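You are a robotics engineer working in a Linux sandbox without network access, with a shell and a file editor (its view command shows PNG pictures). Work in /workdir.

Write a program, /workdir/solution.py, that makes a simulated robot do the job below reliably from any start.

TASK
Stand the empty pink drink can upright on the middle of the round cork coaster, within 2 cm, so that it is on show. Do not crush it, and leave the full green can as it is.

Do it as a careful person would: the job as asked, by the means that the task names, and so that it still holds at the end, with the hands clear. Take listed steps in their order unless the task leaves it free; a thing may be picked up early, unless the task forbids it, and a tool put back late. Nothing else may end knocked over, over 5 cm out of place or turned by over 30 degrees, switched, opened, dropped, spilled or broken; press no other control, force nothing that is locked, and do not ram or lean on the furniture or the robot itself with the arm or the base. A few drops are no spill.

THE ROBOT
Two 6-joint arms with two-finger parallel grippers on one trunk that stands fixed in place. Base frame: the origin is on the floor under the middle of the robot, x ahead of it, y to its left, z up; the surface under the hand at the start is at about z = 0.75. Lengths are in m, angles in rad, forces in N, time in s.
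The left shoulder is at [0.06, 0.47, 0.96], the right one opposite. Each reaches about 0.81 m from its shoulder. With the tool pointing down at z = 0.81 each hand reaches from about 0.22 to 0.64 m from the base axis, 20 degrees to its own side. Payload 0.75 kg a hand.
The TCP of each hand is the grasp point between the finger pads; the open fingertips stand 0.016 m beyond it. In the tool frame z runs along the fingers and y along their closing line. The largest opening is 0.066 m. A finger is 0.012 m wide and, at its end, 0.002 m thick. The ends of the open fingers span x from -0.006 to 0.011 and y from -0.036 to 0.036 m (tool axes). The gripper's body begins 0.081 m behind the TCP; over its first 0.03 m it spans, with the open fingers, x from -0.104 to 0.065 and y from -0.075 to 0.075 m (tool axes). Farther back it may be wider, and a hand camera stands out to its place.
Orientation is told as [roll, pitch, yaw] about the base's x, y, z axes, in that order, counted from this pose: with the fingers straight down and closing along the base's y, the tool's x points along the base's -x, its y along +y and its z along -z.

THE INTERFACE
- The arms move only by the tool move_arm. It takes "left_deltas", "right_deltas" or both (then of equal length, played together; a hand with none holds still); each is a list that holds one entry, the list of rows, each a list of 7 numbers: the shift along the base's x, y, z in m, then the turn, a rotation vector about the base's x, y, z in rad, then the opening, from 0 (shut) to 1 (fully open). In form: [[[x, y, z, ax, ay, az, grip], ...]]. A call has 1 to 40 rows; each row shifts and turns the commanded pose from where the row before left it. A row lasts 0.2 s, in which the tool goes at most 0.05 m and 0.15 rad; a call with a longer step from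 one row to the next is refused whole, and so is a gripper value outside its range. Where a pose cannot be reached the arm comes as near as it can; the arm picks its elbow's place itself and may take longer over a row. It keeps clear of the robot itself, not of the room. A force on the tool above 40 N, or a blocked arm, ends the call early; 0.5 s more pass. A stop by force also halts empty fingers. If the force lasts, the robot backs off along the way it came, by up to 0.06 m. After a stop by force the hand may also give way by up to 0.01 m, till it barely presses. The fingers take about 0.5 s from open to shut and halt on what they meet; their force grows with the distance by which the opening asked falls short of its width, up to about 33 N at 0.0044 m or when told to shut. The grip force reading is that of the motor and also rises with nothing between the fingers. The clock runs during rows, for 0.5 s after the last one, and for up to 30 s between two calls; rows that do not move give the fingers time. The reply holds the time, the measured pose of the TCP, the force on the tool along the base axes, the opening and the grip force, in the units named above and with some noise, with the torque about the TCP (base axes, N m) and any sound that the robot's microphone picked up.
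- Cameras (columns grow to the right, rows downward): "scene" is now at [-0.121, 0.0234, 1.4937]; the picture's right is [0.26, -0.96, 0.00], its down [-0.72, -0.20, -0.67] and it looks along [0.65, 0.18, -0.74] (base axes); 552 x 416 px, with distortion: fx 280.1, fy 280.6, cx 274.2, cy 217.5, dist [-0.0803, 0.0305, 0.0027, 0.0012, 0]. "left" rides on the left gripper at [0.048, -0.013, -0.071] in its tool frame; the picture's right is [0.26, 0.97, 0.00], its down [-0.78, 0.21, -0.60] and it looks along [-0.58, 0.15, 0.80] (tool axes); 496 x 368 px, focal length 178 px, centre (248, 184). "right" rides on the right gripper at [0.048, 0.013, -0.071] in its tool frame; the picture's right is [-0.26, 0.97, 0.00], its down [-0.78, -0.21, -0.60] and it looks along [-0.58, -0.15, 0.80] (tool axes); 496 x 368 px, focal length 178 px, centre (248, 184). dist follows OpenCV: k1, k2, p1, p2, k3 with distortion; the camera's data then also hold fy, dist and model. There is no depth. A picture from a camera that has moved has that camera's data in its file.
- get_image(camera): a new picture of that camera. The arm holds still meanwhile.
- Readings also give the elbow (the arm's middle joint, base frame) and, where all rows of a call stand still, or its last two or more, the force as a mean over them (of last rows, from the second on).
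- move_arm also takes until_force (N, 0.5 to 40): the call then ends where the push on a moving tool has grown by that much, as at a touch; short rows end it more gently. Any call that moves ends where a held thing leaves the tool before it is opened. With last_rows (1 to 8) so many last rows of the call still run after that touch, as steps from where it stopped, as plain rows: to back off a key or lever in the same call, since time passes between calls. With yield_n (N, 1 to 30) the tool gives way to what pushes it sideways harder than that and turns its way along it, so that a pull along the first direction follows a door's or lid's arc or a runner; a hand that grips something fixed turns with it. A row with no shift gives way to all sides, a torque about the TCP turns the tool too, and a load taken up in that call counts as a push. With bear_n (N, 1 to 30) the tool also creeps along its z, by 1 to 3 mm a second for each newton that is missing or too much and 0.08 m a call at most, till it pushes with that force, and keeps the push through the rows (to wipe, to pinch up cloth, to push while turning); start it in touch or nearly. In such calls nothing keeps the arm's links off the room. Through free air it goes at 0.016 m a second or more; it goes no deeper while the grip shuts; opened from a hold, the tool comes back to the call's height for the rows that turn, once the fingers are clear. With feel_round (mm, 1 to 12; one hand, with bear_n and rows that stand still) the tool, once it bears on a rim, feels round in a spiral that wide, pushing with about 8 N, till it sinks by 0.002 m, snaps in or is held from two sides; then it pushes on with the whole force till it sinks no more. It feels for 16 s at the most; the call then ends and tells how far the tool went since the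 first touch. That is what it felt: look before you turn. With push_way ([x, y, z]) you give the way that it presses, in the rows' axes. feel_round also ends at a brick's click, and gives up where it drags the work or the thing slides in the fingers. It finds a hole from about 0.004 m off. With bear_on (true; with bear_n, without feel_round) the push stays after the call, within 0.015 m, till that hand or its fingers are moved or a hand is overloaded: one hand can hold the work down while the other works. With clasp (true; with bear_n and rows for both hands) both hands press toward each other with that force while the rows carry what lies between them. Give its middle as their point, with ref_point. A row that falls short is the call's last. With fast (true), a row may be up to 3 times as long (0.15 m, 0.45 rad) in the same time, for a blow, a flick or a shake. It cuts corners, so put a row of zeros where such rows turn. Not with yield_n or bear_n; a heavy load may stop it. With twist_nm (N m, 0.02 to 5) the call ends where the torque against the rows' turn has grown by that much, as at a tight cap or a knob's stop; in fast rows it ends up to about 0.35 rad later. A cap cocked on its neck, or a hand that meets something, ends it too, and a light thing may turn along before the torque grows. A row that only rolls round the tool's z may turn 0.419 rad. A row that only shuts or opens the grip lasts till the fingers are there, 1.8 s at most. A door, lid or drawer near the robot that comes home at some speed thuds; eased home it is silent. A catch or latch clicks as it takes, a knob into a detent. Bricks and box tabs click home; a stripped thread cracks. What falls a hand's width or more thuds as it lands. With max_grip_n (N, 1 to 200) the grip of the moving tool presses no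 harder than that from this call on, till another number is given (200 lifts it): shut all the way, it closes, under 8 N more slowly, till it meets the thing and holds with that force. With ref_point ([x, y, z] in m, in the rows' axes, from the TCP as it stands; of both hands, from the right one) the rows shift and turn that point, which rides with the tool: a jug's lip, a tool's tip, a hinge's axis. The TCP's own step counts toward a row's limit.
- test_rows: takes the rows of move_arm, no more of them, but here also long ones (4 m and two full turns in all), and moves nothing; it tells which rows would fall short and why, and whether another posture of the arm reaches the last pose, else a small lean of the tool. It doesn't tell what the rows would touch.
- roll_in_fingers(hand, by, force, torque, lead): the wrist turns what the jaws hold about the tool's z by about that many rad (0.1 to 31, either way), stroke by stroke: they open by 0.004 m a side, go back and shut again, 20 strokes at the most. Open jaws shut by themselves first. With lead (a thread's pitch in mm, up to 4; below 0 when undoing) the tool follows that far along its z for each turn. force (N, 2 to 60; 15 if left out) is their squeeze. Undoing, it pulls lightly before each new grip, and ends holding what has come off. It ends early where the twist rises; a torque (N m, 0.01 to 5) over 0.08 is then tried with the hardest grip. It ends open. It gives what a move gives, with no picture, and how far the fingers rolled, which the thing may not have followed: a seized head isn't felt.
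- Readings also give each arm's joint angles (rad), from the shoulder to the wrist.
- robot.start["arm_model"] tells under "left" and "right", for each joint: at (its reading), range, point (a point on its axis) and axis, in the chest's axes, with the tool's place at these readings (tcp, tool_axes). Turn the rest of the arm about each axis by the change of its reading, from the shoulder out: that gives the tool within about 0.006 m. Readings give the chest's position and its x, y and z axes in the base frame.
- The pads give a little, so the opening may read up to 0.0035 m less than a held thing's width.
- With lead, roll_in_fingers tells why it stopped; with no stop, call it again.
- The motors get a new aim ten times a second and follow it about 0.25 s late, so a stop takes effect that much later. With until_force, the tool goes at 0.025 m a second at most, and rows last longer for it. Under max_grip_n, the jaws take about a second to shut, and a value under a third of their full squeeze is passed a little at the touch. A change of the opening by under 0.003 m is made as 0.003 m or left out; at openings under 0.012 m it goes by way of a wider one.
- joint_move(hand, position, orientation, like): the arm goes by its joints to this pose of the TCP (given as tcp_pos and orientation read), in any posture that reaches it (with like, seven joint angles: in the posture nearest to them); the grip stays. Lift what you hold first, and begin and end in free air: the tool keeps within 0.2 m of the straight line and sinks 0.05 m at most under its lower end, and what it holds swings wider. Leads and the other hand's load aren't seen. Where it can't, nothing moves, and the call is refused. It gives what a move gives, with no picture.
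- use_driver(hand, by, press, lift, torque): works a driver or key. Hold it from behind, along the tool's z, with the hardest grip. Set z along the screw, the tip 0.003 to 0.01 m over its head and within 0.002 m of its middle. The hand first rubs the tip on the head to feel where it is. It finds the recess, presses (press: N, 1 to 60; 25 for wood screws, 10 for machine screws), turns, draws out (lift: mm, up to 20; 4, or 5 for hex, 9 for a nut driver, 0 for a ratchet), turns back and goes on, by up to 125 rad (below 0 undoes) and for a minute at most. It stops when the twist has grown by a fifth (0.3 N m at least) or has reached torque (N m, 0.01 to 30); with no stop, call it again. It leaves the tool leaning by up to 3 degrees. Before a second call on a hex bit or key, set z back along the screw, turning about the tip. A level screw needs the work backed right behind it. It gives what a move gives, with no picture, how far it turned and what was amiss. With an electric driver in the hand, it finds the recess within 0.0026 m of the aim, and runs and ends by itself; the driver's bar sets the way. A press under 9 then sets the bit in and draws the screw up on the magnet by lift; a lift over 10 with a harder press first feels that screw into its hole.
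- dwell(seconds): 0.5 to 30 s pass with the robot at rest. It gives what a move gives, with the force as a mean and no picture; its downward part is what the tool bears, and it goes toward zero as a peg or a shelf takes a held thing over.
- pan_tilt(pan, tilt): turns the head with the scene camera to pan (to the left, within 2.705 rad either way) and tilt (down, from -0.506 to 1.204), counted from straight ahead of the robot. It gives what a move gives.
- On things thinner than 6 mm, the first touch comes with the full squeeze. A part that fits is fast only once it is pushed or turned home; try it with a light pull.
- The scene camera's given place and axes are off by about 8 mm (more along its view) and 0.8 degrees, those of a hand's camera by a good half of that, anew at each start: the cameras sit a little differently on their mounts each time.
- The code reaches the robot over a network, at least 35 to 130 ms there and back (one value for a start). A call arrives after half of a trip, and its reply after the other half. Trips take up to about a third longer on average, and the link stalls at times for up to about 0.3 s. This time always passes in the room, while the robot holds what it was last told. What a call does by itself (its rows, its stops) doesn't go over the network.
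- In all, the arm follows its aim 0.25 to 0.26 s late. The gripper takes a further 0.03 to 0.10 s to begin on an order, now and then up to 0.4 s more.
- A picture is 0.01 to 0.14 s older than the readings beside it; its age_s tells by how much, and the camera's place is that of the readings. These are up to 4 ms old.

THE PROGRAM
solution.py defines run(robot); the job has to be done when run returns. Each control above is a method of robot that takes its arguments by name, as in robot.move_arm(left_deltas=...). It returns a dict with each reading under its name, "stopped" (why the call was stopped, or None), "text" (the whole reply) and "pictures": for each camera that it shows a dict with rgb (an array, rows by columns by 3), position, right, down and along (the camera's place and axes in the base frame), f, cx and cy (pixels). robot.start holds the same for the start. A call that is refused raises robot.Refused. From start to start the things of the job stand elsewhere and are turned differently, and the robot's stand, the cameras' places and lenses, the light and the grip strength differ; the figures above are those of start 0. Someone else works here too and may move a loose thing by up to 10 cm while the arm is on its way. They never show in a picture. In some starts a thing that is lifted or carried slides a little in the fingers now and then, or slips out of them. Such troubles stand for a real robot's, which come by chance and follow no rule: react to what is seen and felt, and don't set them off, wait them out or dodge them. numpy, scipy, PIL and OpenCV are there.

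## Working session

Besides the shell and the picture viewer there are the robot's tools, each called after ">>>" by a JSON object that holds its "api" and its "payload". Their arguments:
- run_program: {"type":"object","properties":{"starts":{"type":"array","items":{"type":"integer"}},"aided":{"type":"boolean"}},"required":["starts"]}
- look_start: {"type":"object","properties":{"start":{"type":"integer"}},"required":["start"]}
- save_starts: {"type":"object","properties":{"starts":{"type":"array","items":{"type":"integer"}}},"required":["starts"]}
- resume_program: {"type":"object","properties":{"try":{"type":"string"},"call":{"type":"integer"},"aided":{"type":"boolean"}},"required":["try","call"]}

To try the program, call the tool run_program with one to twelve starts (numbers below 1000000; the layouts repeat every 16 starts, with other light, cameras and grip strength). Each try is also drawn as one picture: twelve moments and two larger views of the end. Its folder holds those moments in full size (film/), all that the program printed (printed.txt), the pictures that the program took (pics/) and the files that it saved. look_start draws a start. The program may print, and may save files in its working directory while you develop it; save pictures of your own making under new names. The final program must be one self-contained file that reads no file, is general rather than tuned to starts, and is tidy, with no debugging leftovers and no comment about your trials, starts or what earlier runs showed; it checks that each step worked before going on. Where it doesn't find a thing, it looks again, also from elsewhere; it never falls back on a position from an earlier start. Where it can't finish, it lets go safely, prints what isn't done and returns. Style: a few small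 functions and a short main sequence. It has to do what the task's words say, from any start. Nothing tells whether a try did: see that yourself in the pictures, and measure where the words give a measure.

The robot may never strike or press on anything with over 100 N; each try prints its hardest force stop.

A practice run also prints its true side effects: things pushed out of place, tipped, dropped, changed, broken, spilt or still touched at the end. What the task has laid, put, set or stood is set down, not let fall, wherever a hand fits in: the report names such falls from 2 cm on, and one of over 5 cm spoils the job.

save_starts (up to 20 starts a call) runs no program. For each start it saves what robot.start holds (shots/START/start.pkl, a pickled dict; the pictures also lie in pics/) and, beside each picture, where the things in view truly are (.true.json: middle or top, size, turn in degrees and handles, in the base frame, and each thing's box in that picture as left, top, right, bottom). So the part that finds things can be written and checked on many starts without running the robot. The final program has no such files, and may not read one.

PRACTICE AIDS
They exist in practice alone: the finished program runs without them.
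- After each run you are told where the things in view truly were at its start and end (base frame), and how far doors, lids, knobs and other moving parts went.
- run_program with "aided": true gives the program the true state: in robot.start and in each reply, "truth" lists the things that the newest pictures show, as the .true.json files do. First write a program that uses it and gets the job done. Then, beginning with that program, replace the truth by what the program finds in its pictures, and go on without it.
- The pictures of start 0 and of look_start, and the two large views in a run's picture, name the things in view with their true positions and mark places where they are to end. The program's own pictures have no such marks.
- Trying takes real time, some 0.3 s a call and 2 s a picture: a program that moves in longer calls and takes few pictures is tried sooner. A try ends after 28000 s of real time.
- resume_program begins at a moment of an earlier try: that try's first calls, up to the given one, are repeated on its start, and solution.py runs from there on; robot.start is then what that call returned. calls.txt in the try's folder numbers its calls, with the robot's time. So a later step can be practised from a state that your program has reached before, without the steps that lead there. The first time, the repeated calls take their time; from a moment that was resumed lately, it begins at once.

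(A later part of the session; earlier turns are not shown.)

>>> {"api": "run_program", "payload": {"starts": [114,116,118,119,120,121,122,123,124,125,126,127], "aided": true}}

```text
start 114: the program ran to its end; ended at 65 s after 55 calls; force stops 0; side effects: none; picture: runs/018_start114/film.png
truly, at the start (base frame, m): empty drink can middle [0.385, -0.016, 0.807], turned -168.0 degrees; coaster top [0.382, 0.246, 0.756], turned -21.0 degrees; drink can middle [0.415, -0.202, 0.807], turned -90.0 degrees; pen middle [0.533, 0.0, 0.755], turned -88.0 degrees; coaster middle [0.382, 0.246, 0.753], turned -21.0 degrees; long watch strap middle [0.577, 0.0, 0.752], turned to 0.8 degrees (shut -20.0, open 75.0); smart watch middle [0.575, 0.065, 0.755], turned 2.0 degrees; earbud case lid middle [0.555, -0.15, 0.771], turned to -0.0 degrees (shut 0.0, open 105.0); earbud case middle [0.555, -0.15, 0.758], turned -98.0 degrees; buckle watch strap middle [0.573, 0.118, 0.752], turned to 0.9 degrees (shut -20.0, open 75.0); control key middle [0.659, -0.048, 0.776], slid to -0.0 (shut 0.0, open 0.004); system key middle [0.658, -0.071, 0.776], slid to -0.0 (shut 0.0, open 0.004); alt key middle [0.657, -0.095, 0.776], slid to -0.0 (shut 0.0, open 0.004); blue phone middle [0.572, 0.255, 0.754], turned 11.0 degrees; red usb stick middle [0.565, -0.226, 0.754], turned 45.0 degrees; shift key middle [0.677, -0.058, 0.776], slid to -0.0 (shut 0.0, open 0.004)
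truly, at the end (base frame, m): empty drink can middle [0.381, 0.245, 0.813], turned -147.0 degrees; drink can middle [0.415, -0.202, 0.807], turned -90.0 degrees; coaster middle [0.382, 0.246, 0.753], turned -21.0 degrees; desk lamp middle [0.496, 0.642, 0.955], turned 85.0 degrees; paint brush middle [0.567, -0.365, 0.758], turned -99.0 degrees; socket block switch middle [0.328, -0.7, 0.791], turned to 7.0 degrees (shut -7.0, open 7.0); blue pencil middle [0.579, 0.549, 0.819], turned -86.0 degrees; yellow pencil middle [0.592, 0.548, 0.828], turned -86.0 degrees; pen pot middle [0.578, 0.535, 0.799], turned -90.0 degrees; blue phone middle [0.572, 0.255, 0.754], turned 11.0 degrees; red usb stick middle [0.565, -0.226, 0.754], turned 45.0 degrees; mouse dock plug middle [0.484, -0.7, 0.805], turned -90.0 degrees; mouse dock lead middle [0.553, -0.607, 0.763]; earbud case lid middle [0.555, -0.15, 0.771], turned to -0.0 degrees (shut 0.0, open 105.0); second control key middle [0.648, -0.309, 0.776], slid to -0.0 (shut 0.0, open 0.004); earbud case middle [0.555, -0.15, 0.758], turned -98.0 degrees
truly, parts that move: long watch strap turns from -20 (shut) to 75 (open) degrees: 0.8 at the start, 0.8 to 0.8 on the way, 0.8 at the end; earbud case lid turns from 0 (shut) to 105 (open) degrees: -0 at the start, -0 to -0 on the way, -0 at the end; buckle watch strap turns from -20 (shut) to 75 (open) degrees: 0.9 at the start, 0.9 to 0.9 on the way, 0.9 at the end; control key slides from 0 (shut) to 4 (open) mm: -0 at the start, -0 to -0 on the way, -0 at the end; system key slides from 0 (shut) to 4 (open) mm: -0 at the start, -0 to -0 on the way, -0 at the end; alt key slides from 0 (shut) to 4 (open) mm: -0 at the start, -0 to -0 on the way, -0 at the end; shift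 key slides from 0 (shut) to 4 (open) mm: -0 at the start, -0 to -0 on the way, -0 at the end; desk lamp switch slides from 0 (shut) to 2 (open) mm: -0 at the start, -0 to -0 on the way, -0 at the end
PLAN left cost 0.20 lean/turn [-0.2  0. ] None
The pink can stands on the middle of the coaster.

start 116: the program ran to its end; ended at 75 s after 65 calls; force stops 0; side effects: none; picture: runs/018_start116/film.png
truly, at the start (base frame, m): empty drink can middle [0.31, 0.147, 0.807], turned -73.0 degrees; coaster top [0.45, 0.295, 0.756], turned 93.0 degrees; drink can middle [0.415, -0.066, 0.807], turned -90.0 degrees; pen middle [0.533, 0.1, 0.755], turned -88.0 degrees; earbud case lid middle [0.555, -0.05, 0.771], turned to -0.0 degrees (shut 0.0, open 105.0); earbud case middle [0.555, -0.05, 0.758], turned -98.0 degrees; desk lamp middle [0.496, 0.742, 0.955], turned 85.0 degrees; long watch strap middle [0.577, 0.1, 0.752], turned to 0.8 degrees (shut -20.0, open 75.0); coaster middle [0.45, 0.295, 0.753], turned 93.0 degrees; smart watch middle [0.575, 0.165, 0.755], turned 2.0 degrees; red usb stick middle [0.565, -0.126, 0.754], turned 45.0 degrees; blue pencil middle [0.579, 0.649, 0.819], turned -86.0 degrees; yellow pencil middle [0.592, 0.648, 0.828], turned -86.0 degrees; buckle watch strap middle [0.573, 0.218, 0.752], turned to 0.9 degrees (shut -20.0, open 75.0); pen pot middle [0.578, 0.635, 0.799], turned -90.0 degrees; blue phone middle [0.572, 0.355, 0.754], turned 11.0 degrees
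truly, at the end (base frame, m): empty drink can middle [0.45, 0.297, 0.813], turned -49.0 degrees; coaster top [0.45, 0.296, 0.756], turned 92.0 degrees; socket block switch middle [0.328, -0.6, 0.791], turned to 7.0 degrees (shut -7.0, open 7.0); coaster middle [0.45, 0.296, 0.753], turned 92.0 degrees; mouse dock plug middle [0.484, -0.6, 0.805], turned -90.0 degrees; mouse dock lead middle [0.553, -0.507, 0.763]; blue phone middle [0.572, 0.355, 0.754], turned 11.0 degrees; paint brush middle [0.567, -0.265, 0.758], turned -99.0 degrees; drink can middle [0.415, -0.066, 0.807], turned -90.0 degrees; desk lamp middle [0.496, 0.742, 0.955], turned 85.0 degrees; buckle watch strap middle [0.573, 0.218, 0.752], turned to 0.9 degrees (shut -20.0, open 75.0); pen pot middle [0.578, 0.635, 0.799], turned -90.0 degrees
truly, parts that move: earbud case lid turns from 0 (shut) to 105 (open) degrees: -0 at the start, -0 to -0 on the way, -0 at the end; long watch strap turns from -20 (shut) to 75 (open) degrees: 0.8 at the start, 0.8 to 0.8 on the way, 0.8 at the end; buckle watch strap turns from -20 (shut) to 75 (open) degrees: 0.9 at the start, 0.9 to 0.9 on the way, 0.9 at the end; alt key slides from 0 (shut) to 4 (open) mm: -0 at the start, -0 to -0 on the way, -0 at the end; system key slides from 0 (shut) to 4 (open) mm: -0 at the start, -0 to -0 on the way, -0 at the end; control key slides from 0 (shut) to 4 (open) mm: -0 at the start, -0 to -0 on the way, -0 at the end; socket block switch turns from -7 (shut) to 7 (open) degrees: 7 at the start, 7 to 7 on the way, 7 at the end; shift key slides from 0 (shut) to 4 (open) mm: -0 at the start, -0 to -0 on the way, -0 at the end
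PLAN left cost 0.15 lean/turn [-0.15  0.  ] None
SETBACK the can is no longer where it was
PLAN left cost 0.15 lean/turn [-0.15  0.  ] None
The pink can stands on the middle of the coaster.

start 118: the program ran to its end; ended at 74 s after 59 calls; force stops 0; side effects: none; picture: runs/018_start118/film.png
truly, at the start (base frame, m): empty drink can middle [0.485, 0.065, 0.807], turned 57.0 degrees; coaster top [0.439, 0.213, 0.756], turned -24.0 degrees; drink can middle [0.465, -0.153, 0.807], turned -90.0 degrees; coaster middle [0.439, 0.213, 0.753], turned -24.0 degrees; earbud case lid middle [0.605, -0.1, 0.771], turned to -0.0 degrees (shut 0.0, open 105.0); earbud case middle [0.605, -0.1, 0.758], turned -98.0 degrees; blue phone middle [0.622, 0.305, 0.754], turned 11.0 degrees; pen middle [0.583, 0.05, 0.755], turned -88.0 degrees; red usb stick middle [0.615, -0.176, 0.754], turned 45.0 degrees; long watch strap middle [0.627, 0.05, 0.752], turned to 0.8 degrees (shut -20.0, open 75.0); desk lamp middle [0.546, 0.692, 0.955], turned 85.0 degrees; buckle watch strap middle [0.623, 0.168, 0.752], turned to 0.9 degrees (shut -20.0, open 75.0); blue pencil middle [0.629, 0.599, 0.819], turned -86.0 degrees; pen pot middle [0.628, 0.585, 0.799], turned -90.0 degrees; yellow pencil middle [0.642, 0.598, 0.828], turned -86.0 degrees; smart watch middle [0.625, 0.115, 0.755], turned 2.0 degrees
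truly, at the end (base frame, m): empty drink can middle [0.441, 0.21, 0.813], turned 75.0 degrees; coaster top [0.439, 0.213, 0.756], turned -24.0 degrees; socket block switch middle [0.378, -0.65, 0.791], turned to 7.0 degrees (shut -7.0, open 7.0); coaster middle [0.439, 0.213, 0.753], turned -24.0 degrees; drink can middle [0.465, -0.153, 0.807], turned -90.0 degrees; desk lamp middle [0.546, 0.692, 0.955], turned 85.0 degrees; mouse dock plug middle [0.534, -0.65, 0.805], turned -90.0 degrees; paint brush middle [0.617, -0.315, 0.758], turned -99.0 degrees; mouse dock lead middle [0.603, -0.557, 0.763]; blue phone middle [0.622, 0.305, 0.754], turned 11.0 degrees; blue pencil middle [0.629, 0.599, 0.819], turned -86.0 degrees; yellow pencil middle [0.642, 0.598, 0.828], turned -86.0 degrees; pen pot middle [0.628, 0.585, 0.799], turned -90.0 degrees
truly, parts that move: earbud case lid turns from 0 (shut) to 105 (open) degrees: -0 at the start, -0 to -0 on the way, -0 at the end; long watch strap turns from -20 (shut) to 75 (open) degrees: 0.8 at the start, 0.8 to 0.8 on the way, 0.8 at the end; buckle watch strap turns from -20 (shut) to 75 (open) degrees: 0.9 at the start, 0.9 to 0.9 on the way, 0.9 at the end; space bar slides from 0 (shut) to 4 (open) mm: -0 at the start, -0 to -0 on the way, -0 at the end; alt key slides from 0 (shut) to 4 (open) mm: -0 at the start, -0 to -0 on the way, -0 at the end; system key slides from 0 (shut) to 4 (open) mm: -0 at the start, -0 to -0 on the way, -0 at the end; control key slides from 0 (shut) to 4 (open) mm: -0 at the start, -0 to -0 on the way, -0 at the end; socket block switch turns from -7 (shut) to 7 (open) degrees: 7 at the start, 7 to 7 on the way, 7 at the end
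PLAN left cost 0.20 lean/turn [-0.2  0. ] None
SETBACK the can is no longer where it was
PLAN left cost 0.15 lean/turn [-0.15  0.  ] None
The pink can stands on the middle of the coaster.

start 119: the program ran to its end; ended at 61 s after 56 calls; force stops 0; side effects: none; picture: runs/018_start119/film.png
truly, at the start (base frame, m): empty drink can middle [0.382, -0.254, 0.807], turned -22.0 degrees; coaster top [0.445, -0.095, 0.756], turned 178.0 degrees; coaster middle [0.445, -0.095, 0.753], turned 178.0 degrees; drink can middle [0.415, -0.352, 0.807], turned -90.0 degrees; pen middle [0.533, 0.0, 0.755], turned -88.0 degrees; long watch strap middle [0.577, 0.0, 0.752], turned to 0.8 degrees (shut -20.0, open 75.0); smart watch middle [0.575, 0.065, 0.755], turned 2.0 degrees; earbud case lid middle [0.555, -0.15, 0.771], turned to -0.0 degrees (shut 0.0, open 105.0); earbud case middle [0.555, -0.15, 0.758], turned -98.0 degrees; buckle watch strap middle [0.573, 0.118, 0.752], turned to 0.9 degrees (shut -20.0, open 75.0); control key middle [0.659, -0.048, 0.776], slid to -0.0 (shut 0.0, open 0.004); system key middle [0.658, -0.071, 0.776], slid to -0.0 (shut 0.0, open 0.004); alt key middle [0.657, -0.095, 0.776], slid to -0.0 (shut 0.0, open 0.004); red usb stick middle [0.565, -0.226, 0.754], turned 45.0 degrees; shift key middle [0.677, -0.058, 0.776], slid to -0.0 (shut 0.0, open 0.004); paint brush middle [0.567, -0.365, 0.758], turned -99.0 degrees
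truly, at the end (base frame, m): empty drink can middle [0.445, -0.094, 0.813], turned -11.0 degrees; coaster top [0.445, -0.095, 0.756], turned 178.0 degrees; drink can middle [0.415, -0.352, 0.807], turned -90.0 degrees; desk lamp middle [0.496, 0.642, 0.955], turned 85.0 degrees; blue pencil middle [0.579, 0.549, 0.819], turned -86.0 degrees; paint brush middle [0.567, -0.365, 0.758], turned -99.0 degrees; yellow pencil middle [0.592, 0.548, 0.828], turned -86.0 degrees; socket block switch middle [0.328, -0.7, 0.791], turned to 7.0 degrees (shut -7.0, open 7.0); pen pot middle [0.578, 0.535, 0.799], turned -90.0 degrees; blue phone middle [0.572, 0.255, 0.754], turned 11.0 degrees; red usb stick middle [0.565, -0.226, 0.754], turned 45.0 degrees; mouse dock plug middle [0.484, -0.7, 0.805], turned -90.0 degrees; mouse dock lead middle [0.553, -0.607, 0.763]; coaster middle [0.445, -0.095, 0.753], turned 178.0 degrees; earbud case lid middle [0.555, -0.15, 0.771], turned to -0.0 degrees (shut 0.0, open 105.0); second control key middle [0.648, -0.309, 0.776], slid to -0.0 (shut 0.0, open 0.004)
truly, parts that move: long watch strap turns from -20 (shut) to 75 (open) degrees: 0.8 at the start, 0.8 to 0.8 on the way, 0.8 at the end; earbud case lid turns from 0 (shut) to 105 (open) degrees: -0 at the start, -0 to -0 on the way, -0 at the end; buckle watch strap turns from -20 (shut) to 75 (open) degrees: 0.9 at the start, 0.9 to 0.9 on the way, 0.9 at the end; control key slides from 0 (shut) to 4 (open) mm: -0 at the start, -0 to -0 on the way, -0 at the end; system key slides from 0 (shut) to 4 (open) mm: -0 at the start, -0 to -0 on the way, -0 at the end; alt key slides from 0 (shut) to 4 (open) mm: -0 at the start, -0 to -0 on the way, -0 at the end; shift key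 slides from 0 (shut) to 4 (open) mm: -0 at the start, -0 to -0 on the way, -0 at the end; second control key slides from 0 (shut) to 4 (open) mm: -0 at the start, -0 to -0 on the way, -0 at the end
PLAN right cost 0.15 lean/turn [-0.15  0.  ] None
The pink can stands on the middle of the coaster.

start 120: the program ran to its end; ended at 56 s after 52 calls; force stops 0; side effects: none; picture: runs/018_start120/film.png
truly, at the start (base frame, m): empty drink can middle [0.36, 0.046, 0.807], turned -170.0 degrees; coaster top [0.472, 0.247, 0.756], turned -19.0 degrees; drink can middle [0.465, -0.155, 0.807], turned -90.0 degrees; coaster middle [0.472, 0.247, 0.753], turned -19.0 degrees; pen middle [0.583, 0.05, 0.755], turned -88.0 degrees; desk lamp middle [0.546, 0.692, 0.955], turned 85.0 degrees; blue phone middle [0.622, 0.305, 0.754], turned 11.0 degrees; earbud case lid middle [0.605, -0.1, 0.771], turned to -0.0 degrees (shut 0.0, open 105.0); earbud case middle [0.605, -0.1, 0.758], turned -98.0 degrees; blue pencil middle [0.629, 0.599, 0.819], turned -86.0 degrees; yellow pencil middle [0.642, 0.598, 0.828], turned -86.0 degrees; long watch strap middle [0.627, 0.05, 0.752], turned to 0.8 degrees (shut -20.0, open 75.0); pen pot middle [0.628, 0.585, 0.799], turned -90.0 degrees; smart watch middle [0.625, 0.115, 0.755], turned 2.0 degrees; buckle watch strap middle [0.623, 0.168, 0.752], turned to 0.9 degrees (shut -20.0, open 75.0); red usb stick middle [0.615, -0.176, 0.754], turned 45.0 degrees
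truly, at the end (base frame, m): empty drink can middle [0.474, 0.245, 0.813], turned -140.0 degrees; coaster top [0.472, 0.247, 0.756], turned -19.0 degrees; socket block switch middle [0.378, -0.65, 0.791], turned to 7.0 degrees (shut -7.0, open 7.0); coaster middle [0.472, 0.247, 0.753], turned -19.0 degrees; drink can middle [0.465, -0.155, 0.807], turned -90.0 degrees; desk lamp middle [0.546, 0.692, 0.955], turned 85.0 degrees; mouse dock plug middle [0.534, -0.65, 0.805], turned -90.0 degrees; paint brush middle [0.617, -0.315, 0.758], turned -99.0 degrees; mouse dock lead middle [0.603, -0.557, 0.763]; blue phone middle [0.622, 0.305, 0.754], turned 11.0 degrees; blue pencil middle [0.629, 0.599, 0.819], turned -86.0 degrees; yellow pencil middle [0.642, 0.598, 0.828], turned -86.0 degrees; pen pot middle [0.628, 0.585, 0.799], turned -90.0 degrees
truly, parts that move: earbud case lid turns from 0 (shut) to 105 (open) degrees: -0 at the start, -0 to -0 on the way, -0 at the end; long watch strap turns from -20 (shut) to 75 (open) degrees: 0.8 at the start, 0.8 to 0.8 on the way, 0.8 at the end; buckle watch strap turns from -20 (shut) to 75 (open) degrees: 0.9 at the start, 0.9 to 0.9 on the way, 0.9 at the end; socket block switch turns from -7 (shut) to 7 (open) degrees: 7 at the start, 7 to 7 on the way, 7 at the end; control key slides from 0 (shut) to 4 (open) mm: -0 at the start, -0 to -0 on the way, -0 at the end; system key slides from 0 (shut) to 4 (open) mm: -0 at the start, -0 to -0 on the way, -0 at the end; alt key slides from 0 (shut) to 4 (open) mm: -0 at the start, -0 to -0 on the way, -0 at the end; shift key slides from 0 (shut) to 4 (open) mm: -0 at the start, -0 to -0 on the way, -0 at the end
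PLAN left cost 0.15 lean/turn [-0.15  0.  ] None
The pink can stands on the middle of the coaster.

start 121: the program ran to its end; ended at 61 s after 52 calls; force stops 0; side effects: none; picture: runs/018_start121/film.png
truly, at the start (base frame, m): empty drink can middle [0.297, -0.039, 0.807], turned 92.0 degrees; coaster top [0.365, 0.201, 0.756], turned -10.0 degrees; drink can middle [0.415, -0.169, 0.807], turned -90.0 degrees; coaster middle [0.365, 0.201, 0.753], turned -10.0 degrees; blue phone middle [0.572, 0.255, 0.754], turned 11.0 degrees; buckle watch strap middle [0.573, 0.118, 0.752], turned to 0.9 degrees (shut -20.0, open 75.0); pen middle [0.533, 0.0, 0.755], turned -88.0 degrees; smart watch middle [0.575, 0.065, 0.755], turned 2.0 degrees; earbud case lid middle [0.555, -0.15, 0.771], turned to -0.0 degrees (shut 0.0, open 105.0); earbud case middle [0.555, -0.15, 0.758], turned -98.0 degrees; long watch strap middle [0.577, 0.0, 0.752], turned to 0.8 degrees (shut -20.0, open 75.0); blue pencil middle [0.579, 0.549, 0.819], turned -86.0 degrees; yellow pencil middle [0.592, 0.548, 0.828], turned -86.0 degrees
truly, at the end (base frame, m): empty drink can middle [0.366, 0.201, 0.813], turned 113.0 degrees; drink can middle [0.415, -0.169, 0.807], turned -90.0 degrees; coaster middle [0.365, 0.202, 0.753], turned -10.0 degrees; desk lamp middle [0.496, 0.642, 0.955], turned 85.0 degrees; paint brush middle [0.567, -0.365, 0.758], turned -99.0 degrees; socket block switch middle [0.328, -0.7, 0.791], turned to 7.0 degrees (shut -7.0, open 7.0); yellow pencil middle [0.592, 0.548, 0.828], turned -86.0 degrees; pen pot middle [0.578, 0.535, 0.799], turned -90.0 degrees; blue phone middle [0.572, 0.255, 0.754], turned 11.0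 degrees; red usb stick middle [0.565, -0.226, 0.754], turned 45.0 degrees; mouse dock plug middle [0.484, -0.7, 0.805], turned -90.0 degrees; mouse dock lead middle [0.553, -0.607, 0.763]; earbud case lid middle [0.555, -0.15, 0.771], turned to -0.0 degrees (shut 0.0, open 105.0); second control key middle [0.648, -0.309, 0.776], slid to -0.0 (shut 0.0, open 0.004); earbud case middle [0.555, -0.15, 0.758], turned -98.0 degrees; menu key middle [0.649, -0.285, 0.776], slid to -0.0 (shut 0.0, open 0.004)
truly, parts that move: buckle watch strap turns from -20 (shut) to 75 (open) degrees: 0.9 at the start, 0.9 to 0.9 on the way, 0.9 at the end; earbud case lid turns from 0 (shut) to 105 (open) degrees: -0 at the start, -0 to -0 on the way, -0 at the end; long watch strap turns from -20 (shut) to 75 (open) degrees: 0.8 at the start, 0.8 to 0.8 on the way, 0.8 at the end; desk lamp switch slides from 0 (shut) to 2 (open) mm: -0 at the start, -0 to -0 on the way, -0 at the end; socket block switch turns from -7 (shut) to 7 (open) degrees: 7 at the start, 7 to 7 on the way, 7 at the end; control key slides from 0 (shut) to 4 (open) mm: -0 at the start, -0 to -0 on the way, -0 at the end; system key slides from 0 (shut) to 4 (open) mm: -0 at the start, -0 to -0 on the way, -0 at the end; alt key slides from 0 (shut) to 4 (open) mm: -0 at the start, -0 to -0 on the way, -0 at the end
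PLAN left cost 0.15 lean/turn [-0.15  0.  ] None
The pink can stands on the middle of the coaster.

start 122: the program ran to its end; ended at 69 s after 55 calls; force stops 0; side effects: none; picture: runs/018_start122/film.png
truly, at the start (base frame, m): empty drink can middle [0.556, -0.103, 0.807], turned 77.0 degrees; coaster top [0.43, 0.061, 0.756], turned 35.0 degrees; drink can middle [0.467, -0.25, 0.807], turned -90.0 degrees; coaster middle [0.43, 0.061, 0.753], turned 35.0 degrees; red usb stick middle [0.665, -0.176, 0.754], turned 45.0 degrees; paint brush middle [0.667, -0.315, 0.758], turned -99.0 degrees; earbud case lid middle [0.655, -0.1, 0.771], turned to -0.0 degrees (shut 0.0, open 105.0); earbud case middle [0.655, -0.1, 0.758], turned -98.0 degrees; second control key middle [0.748, -0.259, 0.776], slid to -0.0 (shut 0.0, open 0.004); menu key middle [0.749, -0.236, 0.776], slid to -0.0 (shut 0.0, open 0.004); function key middle [0.75, -0.212, 0.776], slid to -0.0 (shut 0.0, open 0.004); second alt key middle [0.751, -0.188, 0.776], slid to -0.0 (shut 0.0, open 0.004); pen middle [0.633, 0.05, 0.755], turned -88.0 degrees; second shift key middle [0.767, -0.246, 0.776], slid to -0.0 (shut 0.0, open 0.004); slash key middle [0.769, -0.21, 0.776], slid to -0.0 (shut 0.0, open 0.004); full-stop key middle [0.77, -0.191, 0.776], slid to -0.0 (shut 0.0, open 0.004)
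truly, at the end (base frame, m): empty drink can middle [0.428, 0.059, 0.813], turned 103.0 degrees; coaster top [0.43, 0.06, 0.756], turned 35.0 degrees; drink can middle [0.467, -0.25, 0.807], turned -90.0 degrees; socket block switch middle [0.428, -0.65, 0.791], turned to 7.0 degrees (shut -7.0, open 7.0); desk lamp middle [0.596, 0.692, 0.955], turned 85.0 degrees; mouse dock plug middle [0.584, -0.65, 0.805], turned -90.0 degrees; coaster middle [0.43, 0.06, 0.753], turned 35.0 degrees
truly, parts that move: earbud case lid turns from 0 (shut) to 105 (open) degrees: -0 at the start, -0 to -0 on the way, -0 at the end; second control key slides from 0 (shut) to 4 (open) mm: -0 at the start, -0 to -0 on the way, -0 at the end; menu key slides from 0 (shut) to 4 (open) mm: -0 at the start, -0 to -0 on the way, -0 at the end; function key slides from 0 (shut) to 4 (open) mm: -0 at the start, -0 to -0 on the way, -0 at the end; second alt key slides from 0 (shut) to 4 (open) mm: -0 at the start, -0 to -0 on the way, -0 at the end; second shift key slides from 0 (shut) to 4 (open) mm: -0 at the start, -0 to -0 on the way, -0 at the end; slash key slides from 0 (shut) to 4 (open) mm: -0 at the start, -0 to -0 on the way, -0 at the end; full-stop key slides from 0 (shut) to 4 (open) mm: -0 at the start, -0 to -0 on the way, -0 at the end
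PLAN right cost 0.50 lean/turn [-0.5  0. ] None
The pink can stands on the middle of the coaster.

start 123: the program ran to its end; ended at 77 s after 62 calls; force stops 0; side effects: none; picture: runs/018_start123/film.png
truly, at the start (base frame, m): empty drink can middle [0.477, -0.102, 0.807], turned 23.0 degrees; coaster top [0.482, 0.076, 0.756], turned 76.0 degrees; drink can middle [0.465, -0.235, 0.807], turned -90.0 degrees; coaster middle [0.482, 0.076, 0.753], turned 76.0 degrees; earbud case lid middle [0.605, -0.15, 0.771], turned to -0.0 degrees (shut 0.0, open 105.0); earbud case middle [0.605, -0.15, 0.758], turned -98.0 degrees; pen middle [0.583, 0.0, 0.755], turned -88.0 degrees; red usb stick middle [0.615, -0.226, 0.754], turned 45.0 degrees; buckle watch strap middle [0.623, 0.118, 0.752], turned to 0.9 degrees (shut -20.0, open 75.0); smart watch middle [0.625, 0.065, 0.755], turned 2.0 degrees; long watch strap middle [0.627, 0.0, 0.752], turned to 0.8 degrees (shut -20.0, open 75.0); blue phone middle [0.622, 0.255, 0.754], turned 11.0 degrees; space bar middle [0.704, -0.167, 0.776], slid to -0.0 (shut 0.0, open 0.004); paint brush middle [0.617, -0.365, 0.758], turned -99.0 degrees; alt key middle [0.707, -0.095, 0.776], slid to -0.0 (shut 0.0, open 0.004); second alt key middle [0.701, -0.238, 0.776], slid to -0.0 (shut 0.0, open 0.004)
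truly, at the end (base frame, m): empty drink can middle [0.479, 0.075, 0.813], turned 49.0 degrees; drink can middle [0.465, -0.235, 0.807], turned -90.0 degrees; desk lamp middle [0.546, 0.642, 0.955], turned 85.0 degrees; socket block switch middle [0.378, -0.7, 0.791], turned to 7.0 degrees (shut -7.0, open 7.0); blue pencil middle [0.629, 0.549, 0.819], turned -86.0 degrees; yellow pencil middle [0.642, 0.548, 0.828], turned -86.0 degrees; paint brush middle [0.617, -0.365, 0.758], turned -99.0 degrees; pen pot middle [0.628, 0.535, 0.799], turned -90.0 degrees; mouse dock plug middle [0.534, -0.7, 0.805], turned -90.0 degrees; blue phone middle [0.622, 0.255, 0.754], turned 11.0 degrees
truly, parts that move: earbud case lid turns from 0 (shut) to 105 (open) degrees: -0 at the start, -0 to -0 on the way, -0 at the end; buckle watch strap turns from -20 (shut) to 75 (open) degrees: 0.9 at the start, 0.9 to 0.9 on the way, 0.9 at the end; long watch strap turns from -20 (shut) to 75 (open) degrees: 0.8 at the start, 0.8 to 0.8 on the way, 0.8 at the end; space bar slides from 0 (shut) to 4 (open) mm: -0 at the start, -0 to -0 on the way, -0 at the end; alt key slides from 0 (shut) to 4 (open) mm: -0 at the start, -0 to -0 on the way, -0 at the end; second alt key slides from 0 (shut) to 4 (open) mm: -0 at the start, -0 to -0 on the way, -0 at the end; socket block switch turns from -7 (shut) to 7 (open) degrees: 7 at the start, 7 to 7 on the way, 7 at the end; system key slides from 0 (shut) to 4 (open) mm: -0 at the start, -0 to -0 on the way, -0 at the end
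PLAN right cost 0.78 lean/turn [-0.25  0.  ] [470.2 -27.9 750.0]
SETBACK the can is no longer where it was
PLAN left cost 0.50 lean/turn [-0.5  0. ] None
The pink can stands on the middle of the coaster.

start 124: the program ran to its end; ended at 72 s after 61 calls; force stops 0; side effects: none; picture: runs/018_start124/film.png
truly, at the start (base frame, m): empty drink can middle [0.369, 0.076, 0.807], turned -82.0 degrees; coaster top [0.34, 0.202, 0.756], turned 128.0 degrees; drink can middle [0.415, -0.089, 0.807], turned -90.0 degrees; coaster middle [0.34, 0.202, 0.753], turned 128.0 degrees; blue phone middle [0.572, 0.305, 0.754], turned 11.0 degrees; pen middle [0.533, 0.05, 0.755], turned -88.0 degrees; earbud case lid middle [0.555, -0.1, 0.771], turned to -0.0 degrees (shut 0.0, open 105.0); blue pencil middle [0.579, 0.599, 0.819], turned -86.0 degrees; yellow pencil middle [0.592, 0.598, 0.828], turned -86.0 degrees; earbud case middle [0.555, -0.1, 0.758], turned -98.0 degrees; pen pot middle [0.578, 0.585, 0.799], turned -90.0 degrees; long watch strap middle [0.577, 0.05, 0.752], turned to 0.8 degrees (shut -20.0, open 75.0); desk lamp middle [0.496, 0.692, 0.955], turned 85.0 degrees; buckle watch strap middle [0.573, 0.168, 0.752], turned to 0.9 degrees (shut -20.0, open 75.0); smart watch middle [0.575, 0.115, 0.755], turned 2.0 degrees; red usb stick middle [0.565, -0.176, 0.754], turned 45.0 degrees
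truly, at the end (base frame, m): empty drink can middle [0.338, 0.2, 0.813], turned -70.0 degrees; coaster middle [0.34, 0.202, 0.753], turned 129.0 degrees; socket block switch middle [0.328, -0.65, 0.791], turned to 7.0 degrees (shut -7.0, open 7.0); desk lamp middle [0.496, 0.692, 0.955], turned 85.0 degrees; mouse dock plug middle [0.484, -0.65, 0.805], turned -90.0 degrees; paint brush middle [0.567, -0.315, 0.758], turned -99.0 degrees; drink can middle [0.415, -0.089, 0.807], turned -90.0 degrees; blue phone middle [0.572, 0.305, 0.754], turned 11.0 degrees; mouse dock lead middle [0.553, -0.557, 0.763]; pen pot middle [0.578, 0.585, 0.799], turned -90.0 degrees; red usb stick middle [0.565, -0.176, 0.754], turned 45.0 degrees; buckle watch strap middle [0.573, 0.168, 0.752], turned to 0.9 degrees (shut -20.0, open 75.0)
truly, parts that move: earbud case lid turns from 0 (shut) to 105 (open) degrees: -0 at the start, -0 to -0 on the way, -0 at the end; long watch strap turns from -20 (shut) to 75 (open) degrees: 0.8 at the start, 0.8 to 0.8 on the way, 0.8 at the end; buckle watch strap turns from -20 (shut) to 75 (open) degrees: 0.9 at the start, 0.9 to 0.9 on the way, 0.9 at the end; desk lamp switch slides from 0 (shut) to 2 (open) mm: -0 at the start, -0 to -0 on the way, -0 at the end; second control key slides from 0 (shut) to 4 (open) mm: -0 at the start, -0 to -0 on the way, -0 at the end; socket block switch turns from -7 (shut) to 7 (open) degrees: 7 at the start, 7 to 7 on the way, 7 at the end; control key slides from 0 (shut) to 4 (open) mm: -0 at the start, -0 to -0 on the way, -0 at the end; system key slides from 0 (shut) to 4 (open) mm: -0 at the start, -0 to -0 on the way, -0 at the end
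PLAN left cost 0.15 lean/turn [-0.15  0.  ] None
SETBACK the can is no longer where it was
PLAN left cost 0.15 lean/turn [-0.15  0.  ] None
The pink can stands on the middle of the coaster.

start 125: the program ran to its end; ended at 171 s after 151 calls; force stops 0; side effects: none; picture: runs/018_start125/film.png
truly, at the start (base frame, m): empty drink can middle [0.424, -0.131, 0.807], turned 67.0 degrees; coaster top [0.474, 0.087, 0.756], turned 12.0 degrees; drink can middle [0.514, -0.2, 0.807], turned -90.0 degrees; paint brush middle [0.617, -0.265, 0.758], turned -99.0 degrees; red usb stick middle [0.615, -0.126, 0.754], turned 45.0 degrees; coaster middle [0.474, 0.087, 0.753], turned 12.0 degrees; earbud case lid middle [0.605, -0.05, 0.771], turned to -0.0 degrees (shut 0.0, open 105.0); earbud case middle [0.605, -0.05, 0.758], turned -98.0 degrees; second control key middle [0.698, -0.209, 0.776], slid to -0.0 (shut 0.0, open 0.004); menu key middle [0.699, -0.186, 0.776], slid to -0.0 (shut 0.0, open 0.004); function key middle [0.7, -0.162, 0.776], slid to -0.0 (shut 0.0, open 0.004); second alt key middle [0.701, -0.138, 0.776], slid to -0.0 (shut 0.0, open 0.004); second shift key middle [0.717, -0.196, 0.776], slid to -0.0 (shut 0.0, open 0.004); slash key middle [0.719, -0.16, 0.776], slid to -0.0 (shut 0.0, open 0.004); full-stop key middle [0.72, -0.141, 0.776], slid to -0.0 (shut 0.0, open 0.004); pen middle [0.583, 0.1, 0.755], turned -88.0 degrees
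truly, at the end (base frame, m): empty drink can middle [0.47, 0.088, 0.813], turned 77.0 degrees; socket block switch middle [0.378, -0.6, 0.791], turned to 7.0 degrees (shut -7.0, open 7.0); drink can middle [0.514, -0.2, 0.807], turned -90.0 degrees; mouse dock plug middle [0.534, -0.6, 0.805], turned -90.0 degrees; mouse dock lead middle [0.603, -0.507, 0.763]; blue phone middle [0.622, 0.355, 0.754], turned 11.0 degrees; paint brush middle [0.617, -0.265, 0.758], turned -99.0 degrees; desk lamp middle [0.546, 0.742, 0.955], turned 85.0 degrees; coaster middle [0.474, 0.087, 0.753], turned 12.0 degrees
truly, parts that move: earbud case lid turns from 0 (shut) to 105 (open) degrees: -0 at the start, -0 to -0 on the way, -0 at the end; second control key slides from 0 (shut) to 4 (open) mm: -0 at the start, -0 to -0 on the way, -0 at the end; menu key slides from 0 (shut) to 4 (open) mm: -0 at the start, -0 to -0 on the way, -0 at the end; function key slides from 0 (shut) to 4 (open) mm: -0 at the start, -0 to -0 on the way, -0 at the end; second alt key slides from 0 (shut) to 4 (open) mm: -0 at the start, -0 to -0 on the way, -0 at the end; second shift key slides from 0 (shut) to 4 (open) mm: -0 at the start, -0 to -0 on the way, -0 at the end; slash key slides from 0 (shut) to 4 (open) mm: -0 at the start, -0 to -0 on the way, -0 at the end; full-stop key slides from 0 (shut) to 4 (open) mm: -0 at the start, -0 to -0 on the way, -0 at the end
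PLAN right cost 0.77 lean/turn [-0.25  0.  ] [466.3 -22.2 750.0]
PLAN left cost 0.40 lean/turn [-0.4  0. ] None
SETBACK the can is no longer where it was
PLAN right cost 1.38 lean/turn [-0.55  0.  ] [539.7 -3.8 750.0]
PLAN left cost 0.90 lean/turn [-0.6  0. ] None
The pink can stands on the middle of the coaster.

start 126: the program ran to its end; ended at 55 s after 48 calls; force stops 0; side effects: none; picture: runs/018_start126/film.png
truly, at the start (base frame, m): empty drink can middle [0.382, 0.092, 0.807], turned -73.0 degrees; coaster top [0.398, 0.222, 0.756], turned 4.0 degrees; drink can middle [0.415, -0.17, 0.807], turned -90.0 degrees; pen middle [0.533, 0.0, 0.755], turned -88.0 degrees; desk lamp middle [0.496, 0.642, 0.955], turned 85.0 degrees; earbud case lid middle [0.555, -0.15, 0.771], turned to -0.0 degrees (shut 0.0, open 105.0); long watch strap middle [0.577, 0.0, 0.752], turned to 0.8 degrees (shut -20.0, open 75.0); coaster middle [0.398, 0.222, 0.753], turned 4.0 degrees; earbud case middle [0.555, -0.15, 0.758], turned -98.0 degrees; blue pencil middle [0.579, 0.549, 0.819], turned -86.0 degrees; smart watch middle [0.575, 0.065, 0.755], turned 2.0 degrees; yellow pencil middle [0.592, 0.548, 0.828], turned -86.0 degrees; pen pot middle [0.578, 0.535, 0.799], turned -90.0 degrees; buckle watch strap middle [0.573, 0.118, 0.752], turned to 0.9 degrees (shut -20.0, open 75.0); control key middle [0.659, -0.048, 0.776], slid to -0.0 (shut 0.0, open 0.004); system key middle [0.658, -0.071, 0.776], slid to -0.0 (shut 0.0, open 0.004)
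truly, at the end (base frame, m): empty drink can middle [0.399, 0.223, 0.813], turned -61.0 degrees; drink can middle [0.415, -0.17, 0.807], turned -90.0 degrees; coaster middle [0.399, 0.222, 0.753], turned 4.0 degrees; desk lamp middle [0.496, 0.642, 0.955], turned 85.0 degrees; paint brush middle [0.567, -0.365, 0.758], turned -99.0 degrees; socket block switch middle [0.328, -0.7, 0.791], turned to 7.0 degrees (shut -7.0, open 7.0); yellow pencil middle [0.592, 0.548, 0.828], turned -86.0 degrees; pen pot middle [0.578, 0.535, 0.799], turned -90.0 degrees; blue phone middle [0.572, 0.255, 0.754], turned 11.0 degrees; red usb stick middle [0.565, -0.226, 0.754], turned 45.0 degrees; mouse dock plug middle [0.484, -0.7, 0.805], turned -90.0 degrees; mouse dock lead middle [0.553, -0.607, 0.763]; earbud case lid middle [0.555, -0.15, 0.771], turned to -0.0 degrees (shut 0.0, open 105.0); second control key middle [0.648, -0.309, 0.776], slid to -0.0 (shut 0.0, open 0.004); earbud case middle [0.555, -0.15, 0.758], turned -98.0 degrees; menu key middle [0.649, -0.285, 0.776], slid to -0.0 (shut 0.0, open 0.004)
truly, parts that move: earbud case lid turns from 0 (shut) to 105 (open) degrees: -0 at the start, -0 to -0 on the way, -0 at the end; long watch strap turns from -20 (shut) to 75 (open) degrees: 0.8 at the start, 0.8 to 0.8 on the way, 0.8 at the end; buckle watch strap turns from -20 (shut) to 75 (open) degrees: 0.9 at the start, 0.9 to 0.9 on the way, 0.9 at the end; control key slides from 0 (shut) to 4 (open) mm: -0 at the start, -0 to -0 on the way, -0 at the end; system key slides from 0 (shut) to 4 (open) mm: -0 at the start, -0 to -0 on the way, -0 at the end; desk lamp switch slides from 0 (shut) to 2 (open) mm: -0 at the start, -0 to -0 on the way, -0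 at the end; second control key slides from 0 (shut) to 4 (open) mm: -0 at the start, -0 to -0 on the way, -0 at the end; socket block switch turns from -7 (shut) to 7 (open) degrees: 7 at the start, 7 to 7 on the way, 7 at the end
PLAN left cost 0.15 lean/turn [-0.15  0.  ] None
The pink can stands on the middle of the coaster.

start 127: the program ran to its end; ended at 94 s after 84 calls; force stops 0; side effects: none; picture: runs/018_start127/film.png
truly, at the start (base frame, m): empty drink can middle [0.372, 0.102, 0.807], turned 106.0 degrees; coaster top [0.436, 0.34, 0.756], turned 15.0 degrees; coaster middle [0.436, 0.34, 0.753], turned 15.0 degrees; drink can middle [0.415, -0.143, 0.807], turned -90.0 degrees; blue phone middle [0.572, 0.355, 0.754], turned 11.0 degrees; desk lamp middle [0.496, 0.742, 0.955], turned 85.0 degrees; blue pencil middle [0.579, 0.649, 0.819], turned -86.0 degrees; yellow pencil middle [0.592, 0.648, 0.828], turned -86.0 degrees; pen pot middle [0.578, 0.635, 0.799], turned -90.0 degrees; earbud case lid middle [0.555, -0.05, 0.771], turned to -0.0 degrees (shut 0.0, open 105.0); earbud case middle [0.555, -0.05, 0.758], turned -98.0 degrees; pen middle [0.533, 0.1, 0.755], turned -88.0 degrees; buckle watch strap middle [0.573, 0.218, 0.752], turned to 0.9 degrees (shut -20.0, open 75.0); red usb stick middle [0.565, -0.126, 0.754], turned 45.0 degrees; long watch strap middle [0.577, 0.1, 0.752], turned to 0.8 degrees (shut -20.0, open 75.0); desk lamp switch middle [0.435, 0.79, 0.772], slid to -0.0 (shut 0.0, open 0.002)
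truly, at the end (base frame, m): empty drink can middle [0.433, 0.338, 0.813], turned 134.0 degrees; coaster top [0.435, 0.338, 0.756], turned 14.0 degrees; socket block switch middle [0.328, -0.6, 0.791], turned to 7.0 degrees (shut -7.0, open 7.0); coaster middle [0.435, 0.338, 0.753], turned 14.0 degrees; mouse dock plug middle [0.484, -0.6, 0.805], turned -90.0 degrees; drink can middle [0.415, -0.143, 0.807], turned -90.0 degrees; mouse dock lead middle [0.553, -0.507, 0.763]; blue phone middle [0.572, 0.355, 0.754], turned 11.0 degrees; paint brush middle [0.567, -0.265, 0.758], turned -99.0 degrees; desk lamp middle [0.496, 0.742, 0.955], turned 85.0 degrees; buckle watch strap middle [0.573, 0.218, 0.752], turned to 0.9 degrees (shut -20.0, open 75.0); blue pencil middle [0.579, 0.649, 0.819], turned -86.0 degrees; yellow pencil middle [0.592, 0.648, 0.828], turned -86.0 degrees; pen pot middle [0.578, 0.635, 0.799], turned -90.0 degrees; smart watch middle [0.575, 0.165, 0.755], turned 2.0 degrees
truly, parts that move: earbud case lid turns from 0 (shut) to 105 (open) degrees: -0 at the start, -0 to -0 on the way, -0 at the end; buckle watch strap turns from -20 (shut) to 75 (open) degrees: 0.9 at the start, 0.9 to 0.9 on the way, 0.9 at the end; long watch strap turns from -20 (shut) to 75 (open) degrees: 0.8 at the start, 0.8 to 0.8 on the way, 0.8 at the end; desk lamp switch slides from 0 (shut) to 2 (open) mm: -0 at the start, -0 to -0 on the way, -0 at the end; socket block switch turns from -7 (shut) to 7 (open) degrees: 7 at the start, 7 to 7 on the way, 7 at the end; control key slides from 0 (shut) to 4 (open) mm: -0 at the start, -0 to -0 on the way, -0 at the end; system key slides from 0 (shut) to 4 (open) mm: -0 at the start, -0 to -0 on the way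, -0 at the end; alt key slides from 0 (shut) to 4 (open) mm: -0 at the start, -0 to -0 on the way, -0 at the end
PLAN left cost 0.15 lean/turn [-0.15  0.  ] None
PLAN left cost 0.15 lean/turn [-0.15  0.  ] None
The pink can stands on the middle of the coaster.
```

```bash
cd /workdir; python3 dev/report.py 18 18; grep -v '^coaster' runs/018_start127/log.txt | cut -c1-220
```

```text
018_start114 plans 1 straddle 6 held 9 cNone 2 nip ['1'] mingap 65.0 maxtilt 3 maxF 28 scene (2.6 0.0) []
018_start116 plans 2 straddle 9 held 9 cNone 1 nip ['1'] mingap 64.6 maxtilt 3 maxF 20 scene (2.9 1.7) ['the can is no longer where it wa']
018_start118 plans 2 straddle 7 held 7 cNone 0 nip ['1'] mingap 64.8 maxtilt 2 maxF 29 scene (5.7 -2.4) ['the can is no longer where it wa']
018_start119 plans 1 straddle 6 held 9 cNone 4 nip ['1'] mingap 63.4 maxtilt 4 maxF 30 scene (2.4 0.2) []
018_start120 plans 1 straddle 6 held 8 cNone 1 nip ['1'] mingap 64.5 maxtilt 2 maxF 20 scene (6.3 -0.3) []
018_start121 plans 1 straddle 6 held 9 cNone 2 nip ['1'] mingap 63.4 maxtilt 2 maxF 24 scene (3.2 -0.7) []
018_start122 plans 1 straddle 6 held 9 cNone 2 nip ['1'] mingap 64.5 maxtilt 4 maxF 30 scene (1.2 -1.5) []
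018_start123 plans 2 straddle 8 held 7 cNone 2 nip ['1'] mingap 64.6 maxtilt 2 maxF 23 scene (-2.0 -0.2) ['the can is no longer where it wa']
018_start124 plans 2 straddle 8 held 8 cNone 2 nip ['1'] mingap 63.7 maxtilt 2 maxF 23 scene (0.6 0.0) ['the can is no longer where it wa']
018_start125 plans 4 straddle 27 held 15 cNone 7 nip ['1', '1', '1'] mingap 63.5 maxtilt 4 maxF 24 scene (-0.9 0.4) ['the can is no longer where it wa']
018_start126 plans 1 straddle 6 held 6 cNone 0 nip ['1'] mingap 64.3 maxtilt 3 maxF 18 scene (2.1 1.5) []
018_start127 plans 2 straddle 12 held 11 cNone 1 nip ['1', '1'] mingap 63.5 maxtilt 1 maxF 16 scene (0.6 1.7) []
survey can=[385.2 89.1 750.0] coaster=[446.8 326.5 750.0] green=[432.0 -160.0 750.0] | cal 0.83 [-4.4 3.3 -0.3];cal 0.93 [0.6 2.8 1.6];pink can 0.69 0.81;coaster 1.00 1.00;green 0.67
PLAN left cost 0.15 lean/turn [-0.15  0.  ] None
straddle 0 can=[365.0 100.0 753.2]/[1.6 1.3] off(x -24.1 y 0.7 d -59.4) gap 65.9/0.0 F[-9 11 -3] t10 TRUE[372 102 807] 0 | cal 0.93 [-4.2 3.5 -0.0];pink can 0.58 0.88
straddle 1 can=[366.0 100.4 755.1]/[1.8 1.5] off(x -6.8 y 2.4 d -31.8) gap 65.9/0.0 F[-10 10 0] t12 TRUE[372 102 807] 0 | cal 0.97 [-4.3 3.5 -0.1];pink can 0.61 0.89
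straddle 2 can=[367.3 101.1 755.1]/[1.8 1.4] off(x 2.4 y 1.2 d -13.7) gap 65.9/0.1 F[1 -2 5] t15 TRUE[372 102 807] 0 | cal 1.00 [-4.2 3.7 -0.1];pink can 0.61 0.88
straddle 3 can=[367.9 101.2 754.0]/[1.7 1.4] off(x -0.5 y 0.1 d 1.0) gap 65.9/0.1 F[-1 -1 4] t17 TRUE[372 102 807] 0 | cal 1.00 [-4.2 3.5 0.0];pink can 0.64 0.88
straddle 4 can=[369.1 101.1 752.6]/[1.6 1.5] off(x -1.2 y 0.1 d 15.2) gap 65.9/0.1 F[2 -2 6] t19 TRUE[372 102 807] 0 | cal 1.00 [-4.0 3.5 0.1];pink can 0.69 0.91
straddle 5 can=[369.5 101.6 751.7]/[1.6 1.2] off(x -0.6 y 0.7 d 32.4) gap 65.9/0.0 F[1 -1 5] t21 TRUE[372 102 807] 0 | cal 1.00 [-4.2 3.4 0.1];pink can 0.77 0.93
shut can=[368.9 100.8 750.7]/[1.7 1.2] off(x -0.8 y 0.1 d 31.9) gap 63.5/4.9 F[0 0 7] t23 TRUE[371 101 807] 0 | pink can 0.76 0.97
held can=[369.2 100.4 769.7]/[1.2 1.8] off(x -1.1 y 0.1 d 32.2) aim=[368.9 100.8 771.7] gap 63.5/4.5 F[0 -2 -8] t26 TRUE[371 101 826] 1 | pink can 0.77 0.93
held can=[381.9 147.5 773.6]/[1.4 1.4] off(x -1.2 y 0.1 d 31.7) aim=[381.7 148.8 771.7] gap 63.5/5.0 F[10 -12 -2] t29 TRUE[384 149 831] 0 | pink can 0.77 0.93
held can=[393.3 197.6 772.6]/[1.5 1.2] off(x -1.1 y 0.1 d 32.1) aim=[394.5 195.8 771.7] gap 63.5/4.9 F[12 -9 -3] t31 TRUE[395 198 830] 0 | pink can 0.78 0.97
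held can=[407.0 245.4 771.8]/[1.5 1.4] off(x -1.0 y 0.1 d 32.3) aim=[406.7 245.8 771.7] gap 63.5/4.8 F[13 -8 -3] t33 TRUE[409 247 829] 0 | pink can 0.71 0.95
held can=None aim=[420.5 293.6 766.9] gap 63.5/4.4 F[11 -6 -2] t35 TRUE[425 296 825] 0 | pink can 0.62 0.53
held can=None aim=[423.8 294.1 758.9] gap 63.5/4.8 F[3 0 6] t38 TRUE[425 296 820] 0 | pink can 0.63 0.60
held can=[422.9 294.0 755.2]/[1.4 0.6] off(x -1.0 y 0.1 d 33.2) aim=[423.8 294.1 751.9] gap 63.7/4.9 F[-2 2 7] t40 TRUE[424 295 813] 1 | pink can 0.63 0.95
NIP 1 0.0637
opened gap 65.9/0.1 F[2 -1 1] t44 TRUE[424 295 814] 1 | 
risen gap 65.9/0.0 F[0 -1 -9] t47 TRUE[424 295 813] 0 | 
risen gap 65.9/0.0 F[0 0 -8] t50 TRUE[424 296 813] 0 | 
survey can=[436.9 283.1 756.0] coaster=[447.4 324.9 750.0] green=[432.0 -160.0 750.0] | pink can 0.73 0.89;coaster 1.00 1.00;green 0.68
PLAN left cost 0.15 lean/turn [-0.15  0.  ] None
straddle 0 can=[418.4 290.1 760.8]/[0.7 1.9] off(x -25.0 y 0.8 d -57.8) gap 65.9/0.0 F[-9 6 -1] t56 TRUE[424 296 813] 0 | cal 1.00 [-4.2 3.4 0.1];pink can 0.44 0.84
straddle 1 can=[420.0 290.4 759.6]/[0.9 1.8] off(x -6.7 y 2.3 d -35.9) gap 65.9/0.0 F[-12 5 0] t57 TRUE[424 296 813] 0 | cal 1.00 [-4.2 3.4 0.1];pink can 0.41 0.86
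straddle 2 can=[421.3 291.5 759.0]/[0.9 2.0] off(x -0.1 y 1.7 d -12.5) gap 65.9/0.0 F[2 -1 5] t61 TRUE[424 296 813] 0 | cal 1.00 [-4.1 3.5 0.1];pink can 0.42 0.84
straddle 3 can=[421.8 292.2 759.0]/[0.8 1.8] off(x -0.2 y 1.4 d 0.8) gap 65.9/0.1 F[2 0 6] t63 TRUE[424 296 813] 0 | cal 1.00 [-4.1 3.5 0.1];pink can 0.43 0.91
straddle 4 can=[422.6 292.8 757.7]/[0.8 1.9] off(x -1.2 y 0.9 d 15.9) gap 65.9/0.0 F[1 -2 5] t65 TRUE[424 295 813] 0 | cal 1.00 [-4.1 3.6 0.1];pink can 0.51 0.88
straddle 5 can=[422.9 293.7 756.6]/[0.9 1.8] off(x -0.3 y -0.0 d 30.8) gap 65.9/0.1 F[2 1 7] t67 TRUE[424 296 813] 0 | cal 1.00 [-4.1 3.5 0.1];pink can 0.57 0.94
shut can=[423.3 293.5 754.9]/[0.9 1.4] off(x -0.9 y 0.1 d 29.8) gap 63.5/5.9 F[4 -2 7] t70 TRUE[424 295 813] 0 | pink can 0.55 0.97
held can=[424.2 293.1 767.9]/[-0.0 1.8] off(x -1.1 y 0.1 d 30.1) aim=[423.3 293.5 769.9] gap 63.5/6.0 F[2 0 -9] t72 TRUE[424 295 826] 1 | pink can 0.63 0.92
held can=[435.8 336.6 771.2]/[0.2 1.6] off(x -1.0 y 0.2 d 30.2) aim=[433.4 337.0 768.1] gap 63.5/5.7 F[7 -3 -3] t75 TRUE[435 338 830] 1 | pink can 0.50 0.94
held can=[434.8 336.9 758.8]/[0.5 1.5] off(x -1.1 y 0.3 d 30.1) aim=[434.2 336.5 758.6] gap 63.5/5.8 F[2 -2 6] t78 TRUE[435 339 817] 0 | pink can 0.47 0.94
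held can=[433.5 337.2 754.7]/[1.3 1.2] off(x -0.9 y 0.2 d 31.0) aim=[434.2 336.5 751.6] gap 63.5/5.6 F[-2 2 9] t80 TRUE[434 339 814] 1 | pink can 0.52 0.90
NIP 1 0.0635
opened gap 65.9/0.1 F[1 -1 1] t85 TRUE[433 338 813] 0 | 
risen gap 65.9/0.1 F[0 -1 -9] t87 TRUE[433 338 813] 0 | 
risen gap 65.9/0.0 F[1 -2 -8] t90 TRUE[433 338 813] 0 | 
survey can=[447.1 326.4 756.0] coaster=[446.5 324.7 750.0] green=[432.0 -160.0 750.0] | pink can 0.71 0.83;coaster 0.92 1.00;green 0.67
The pink can stands on the middle of the coaster.
```

```bash
cd /workdir && ls runs/018_start127/pics/*.png | tr '\n' ' '; cat dev/mont.py
```

```text
runs/018_start127/pics/000_left.png runs/018_start127/pics/000_right.png runs/018_start127/pics/000_scene.png runs/018_start127/pics/005_scene.png runs/018_start127/pics/007_left.png runs/018_start127/pics/009_left.png runs/018_start127/pics/013_left.png runs/018_start127/pics/015_left.png runs/018_start127/pics/017_left.png runs/018_start127/pics/020_left.png runs/018_start127/pics/023_left.png runs/018_start127/pics/027_left.png runs/018_start127/pics/030_left.png runs/018_start127/pics/032_left.png runs/018_start127/pics/035_left.png runs/018_start127/pics/037_left.png runs/018_start127/pics/041_left.png runs/018_start127/pics/043_left.png runs/018_start127/pics/056_scene.png runs/018_start127/pics/058_left.png runs/018_start127/pics/060_left.png runs/018_start127/pics/064_left.png runs/018_start127/pics/066_left.png runs/018_start127/pics/069_left.png runs/018_start127/pics/071_left.png runs/018_start127/pics/074_left.png runs/018_start127/pics/078_left.png runs/018_start127/pics/082_left.png runs/018_start127/pics/085_left.png runs/018_start127/pics/087_left.png runs/018_start127/pics/100_scene.png import sys,cv2,numpy as np
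out,cols,sc=sys.argv[1],int(sys.argv[2]),float(sys.argv[3])
ims=[]
for f in sys.argv[4:]:
    i=cv2.imread(f); i=cv2.resize(i,(int(496*sc),int(368*sc)),interpolation=cv2.INTER_CUBIC if sc>1 else cv2.INTER_AREA)
    cv2.putText(i,'/'.join(f.split('/')[-3::2])[-34:],(4,14),0,0.45,(0,255,255),1); ims.append(i)
while len(ims)%cols: ims.append(ims[0]*0)
cv2.imwrite(out,np.vstack([np.hstack(ims[i:i+cols]) for i in range(0,len(ims),cols)]))
```

```bash
cd /workdir && P=runs/018_start127/pics; python3 dev/mont.py dev/m.png 3 1 $P/023_left.png $P/035_left.png $P/037_left.png $P/041_left.png $P/058_left.png $P/085_left.png
```

```text
(no output)
```

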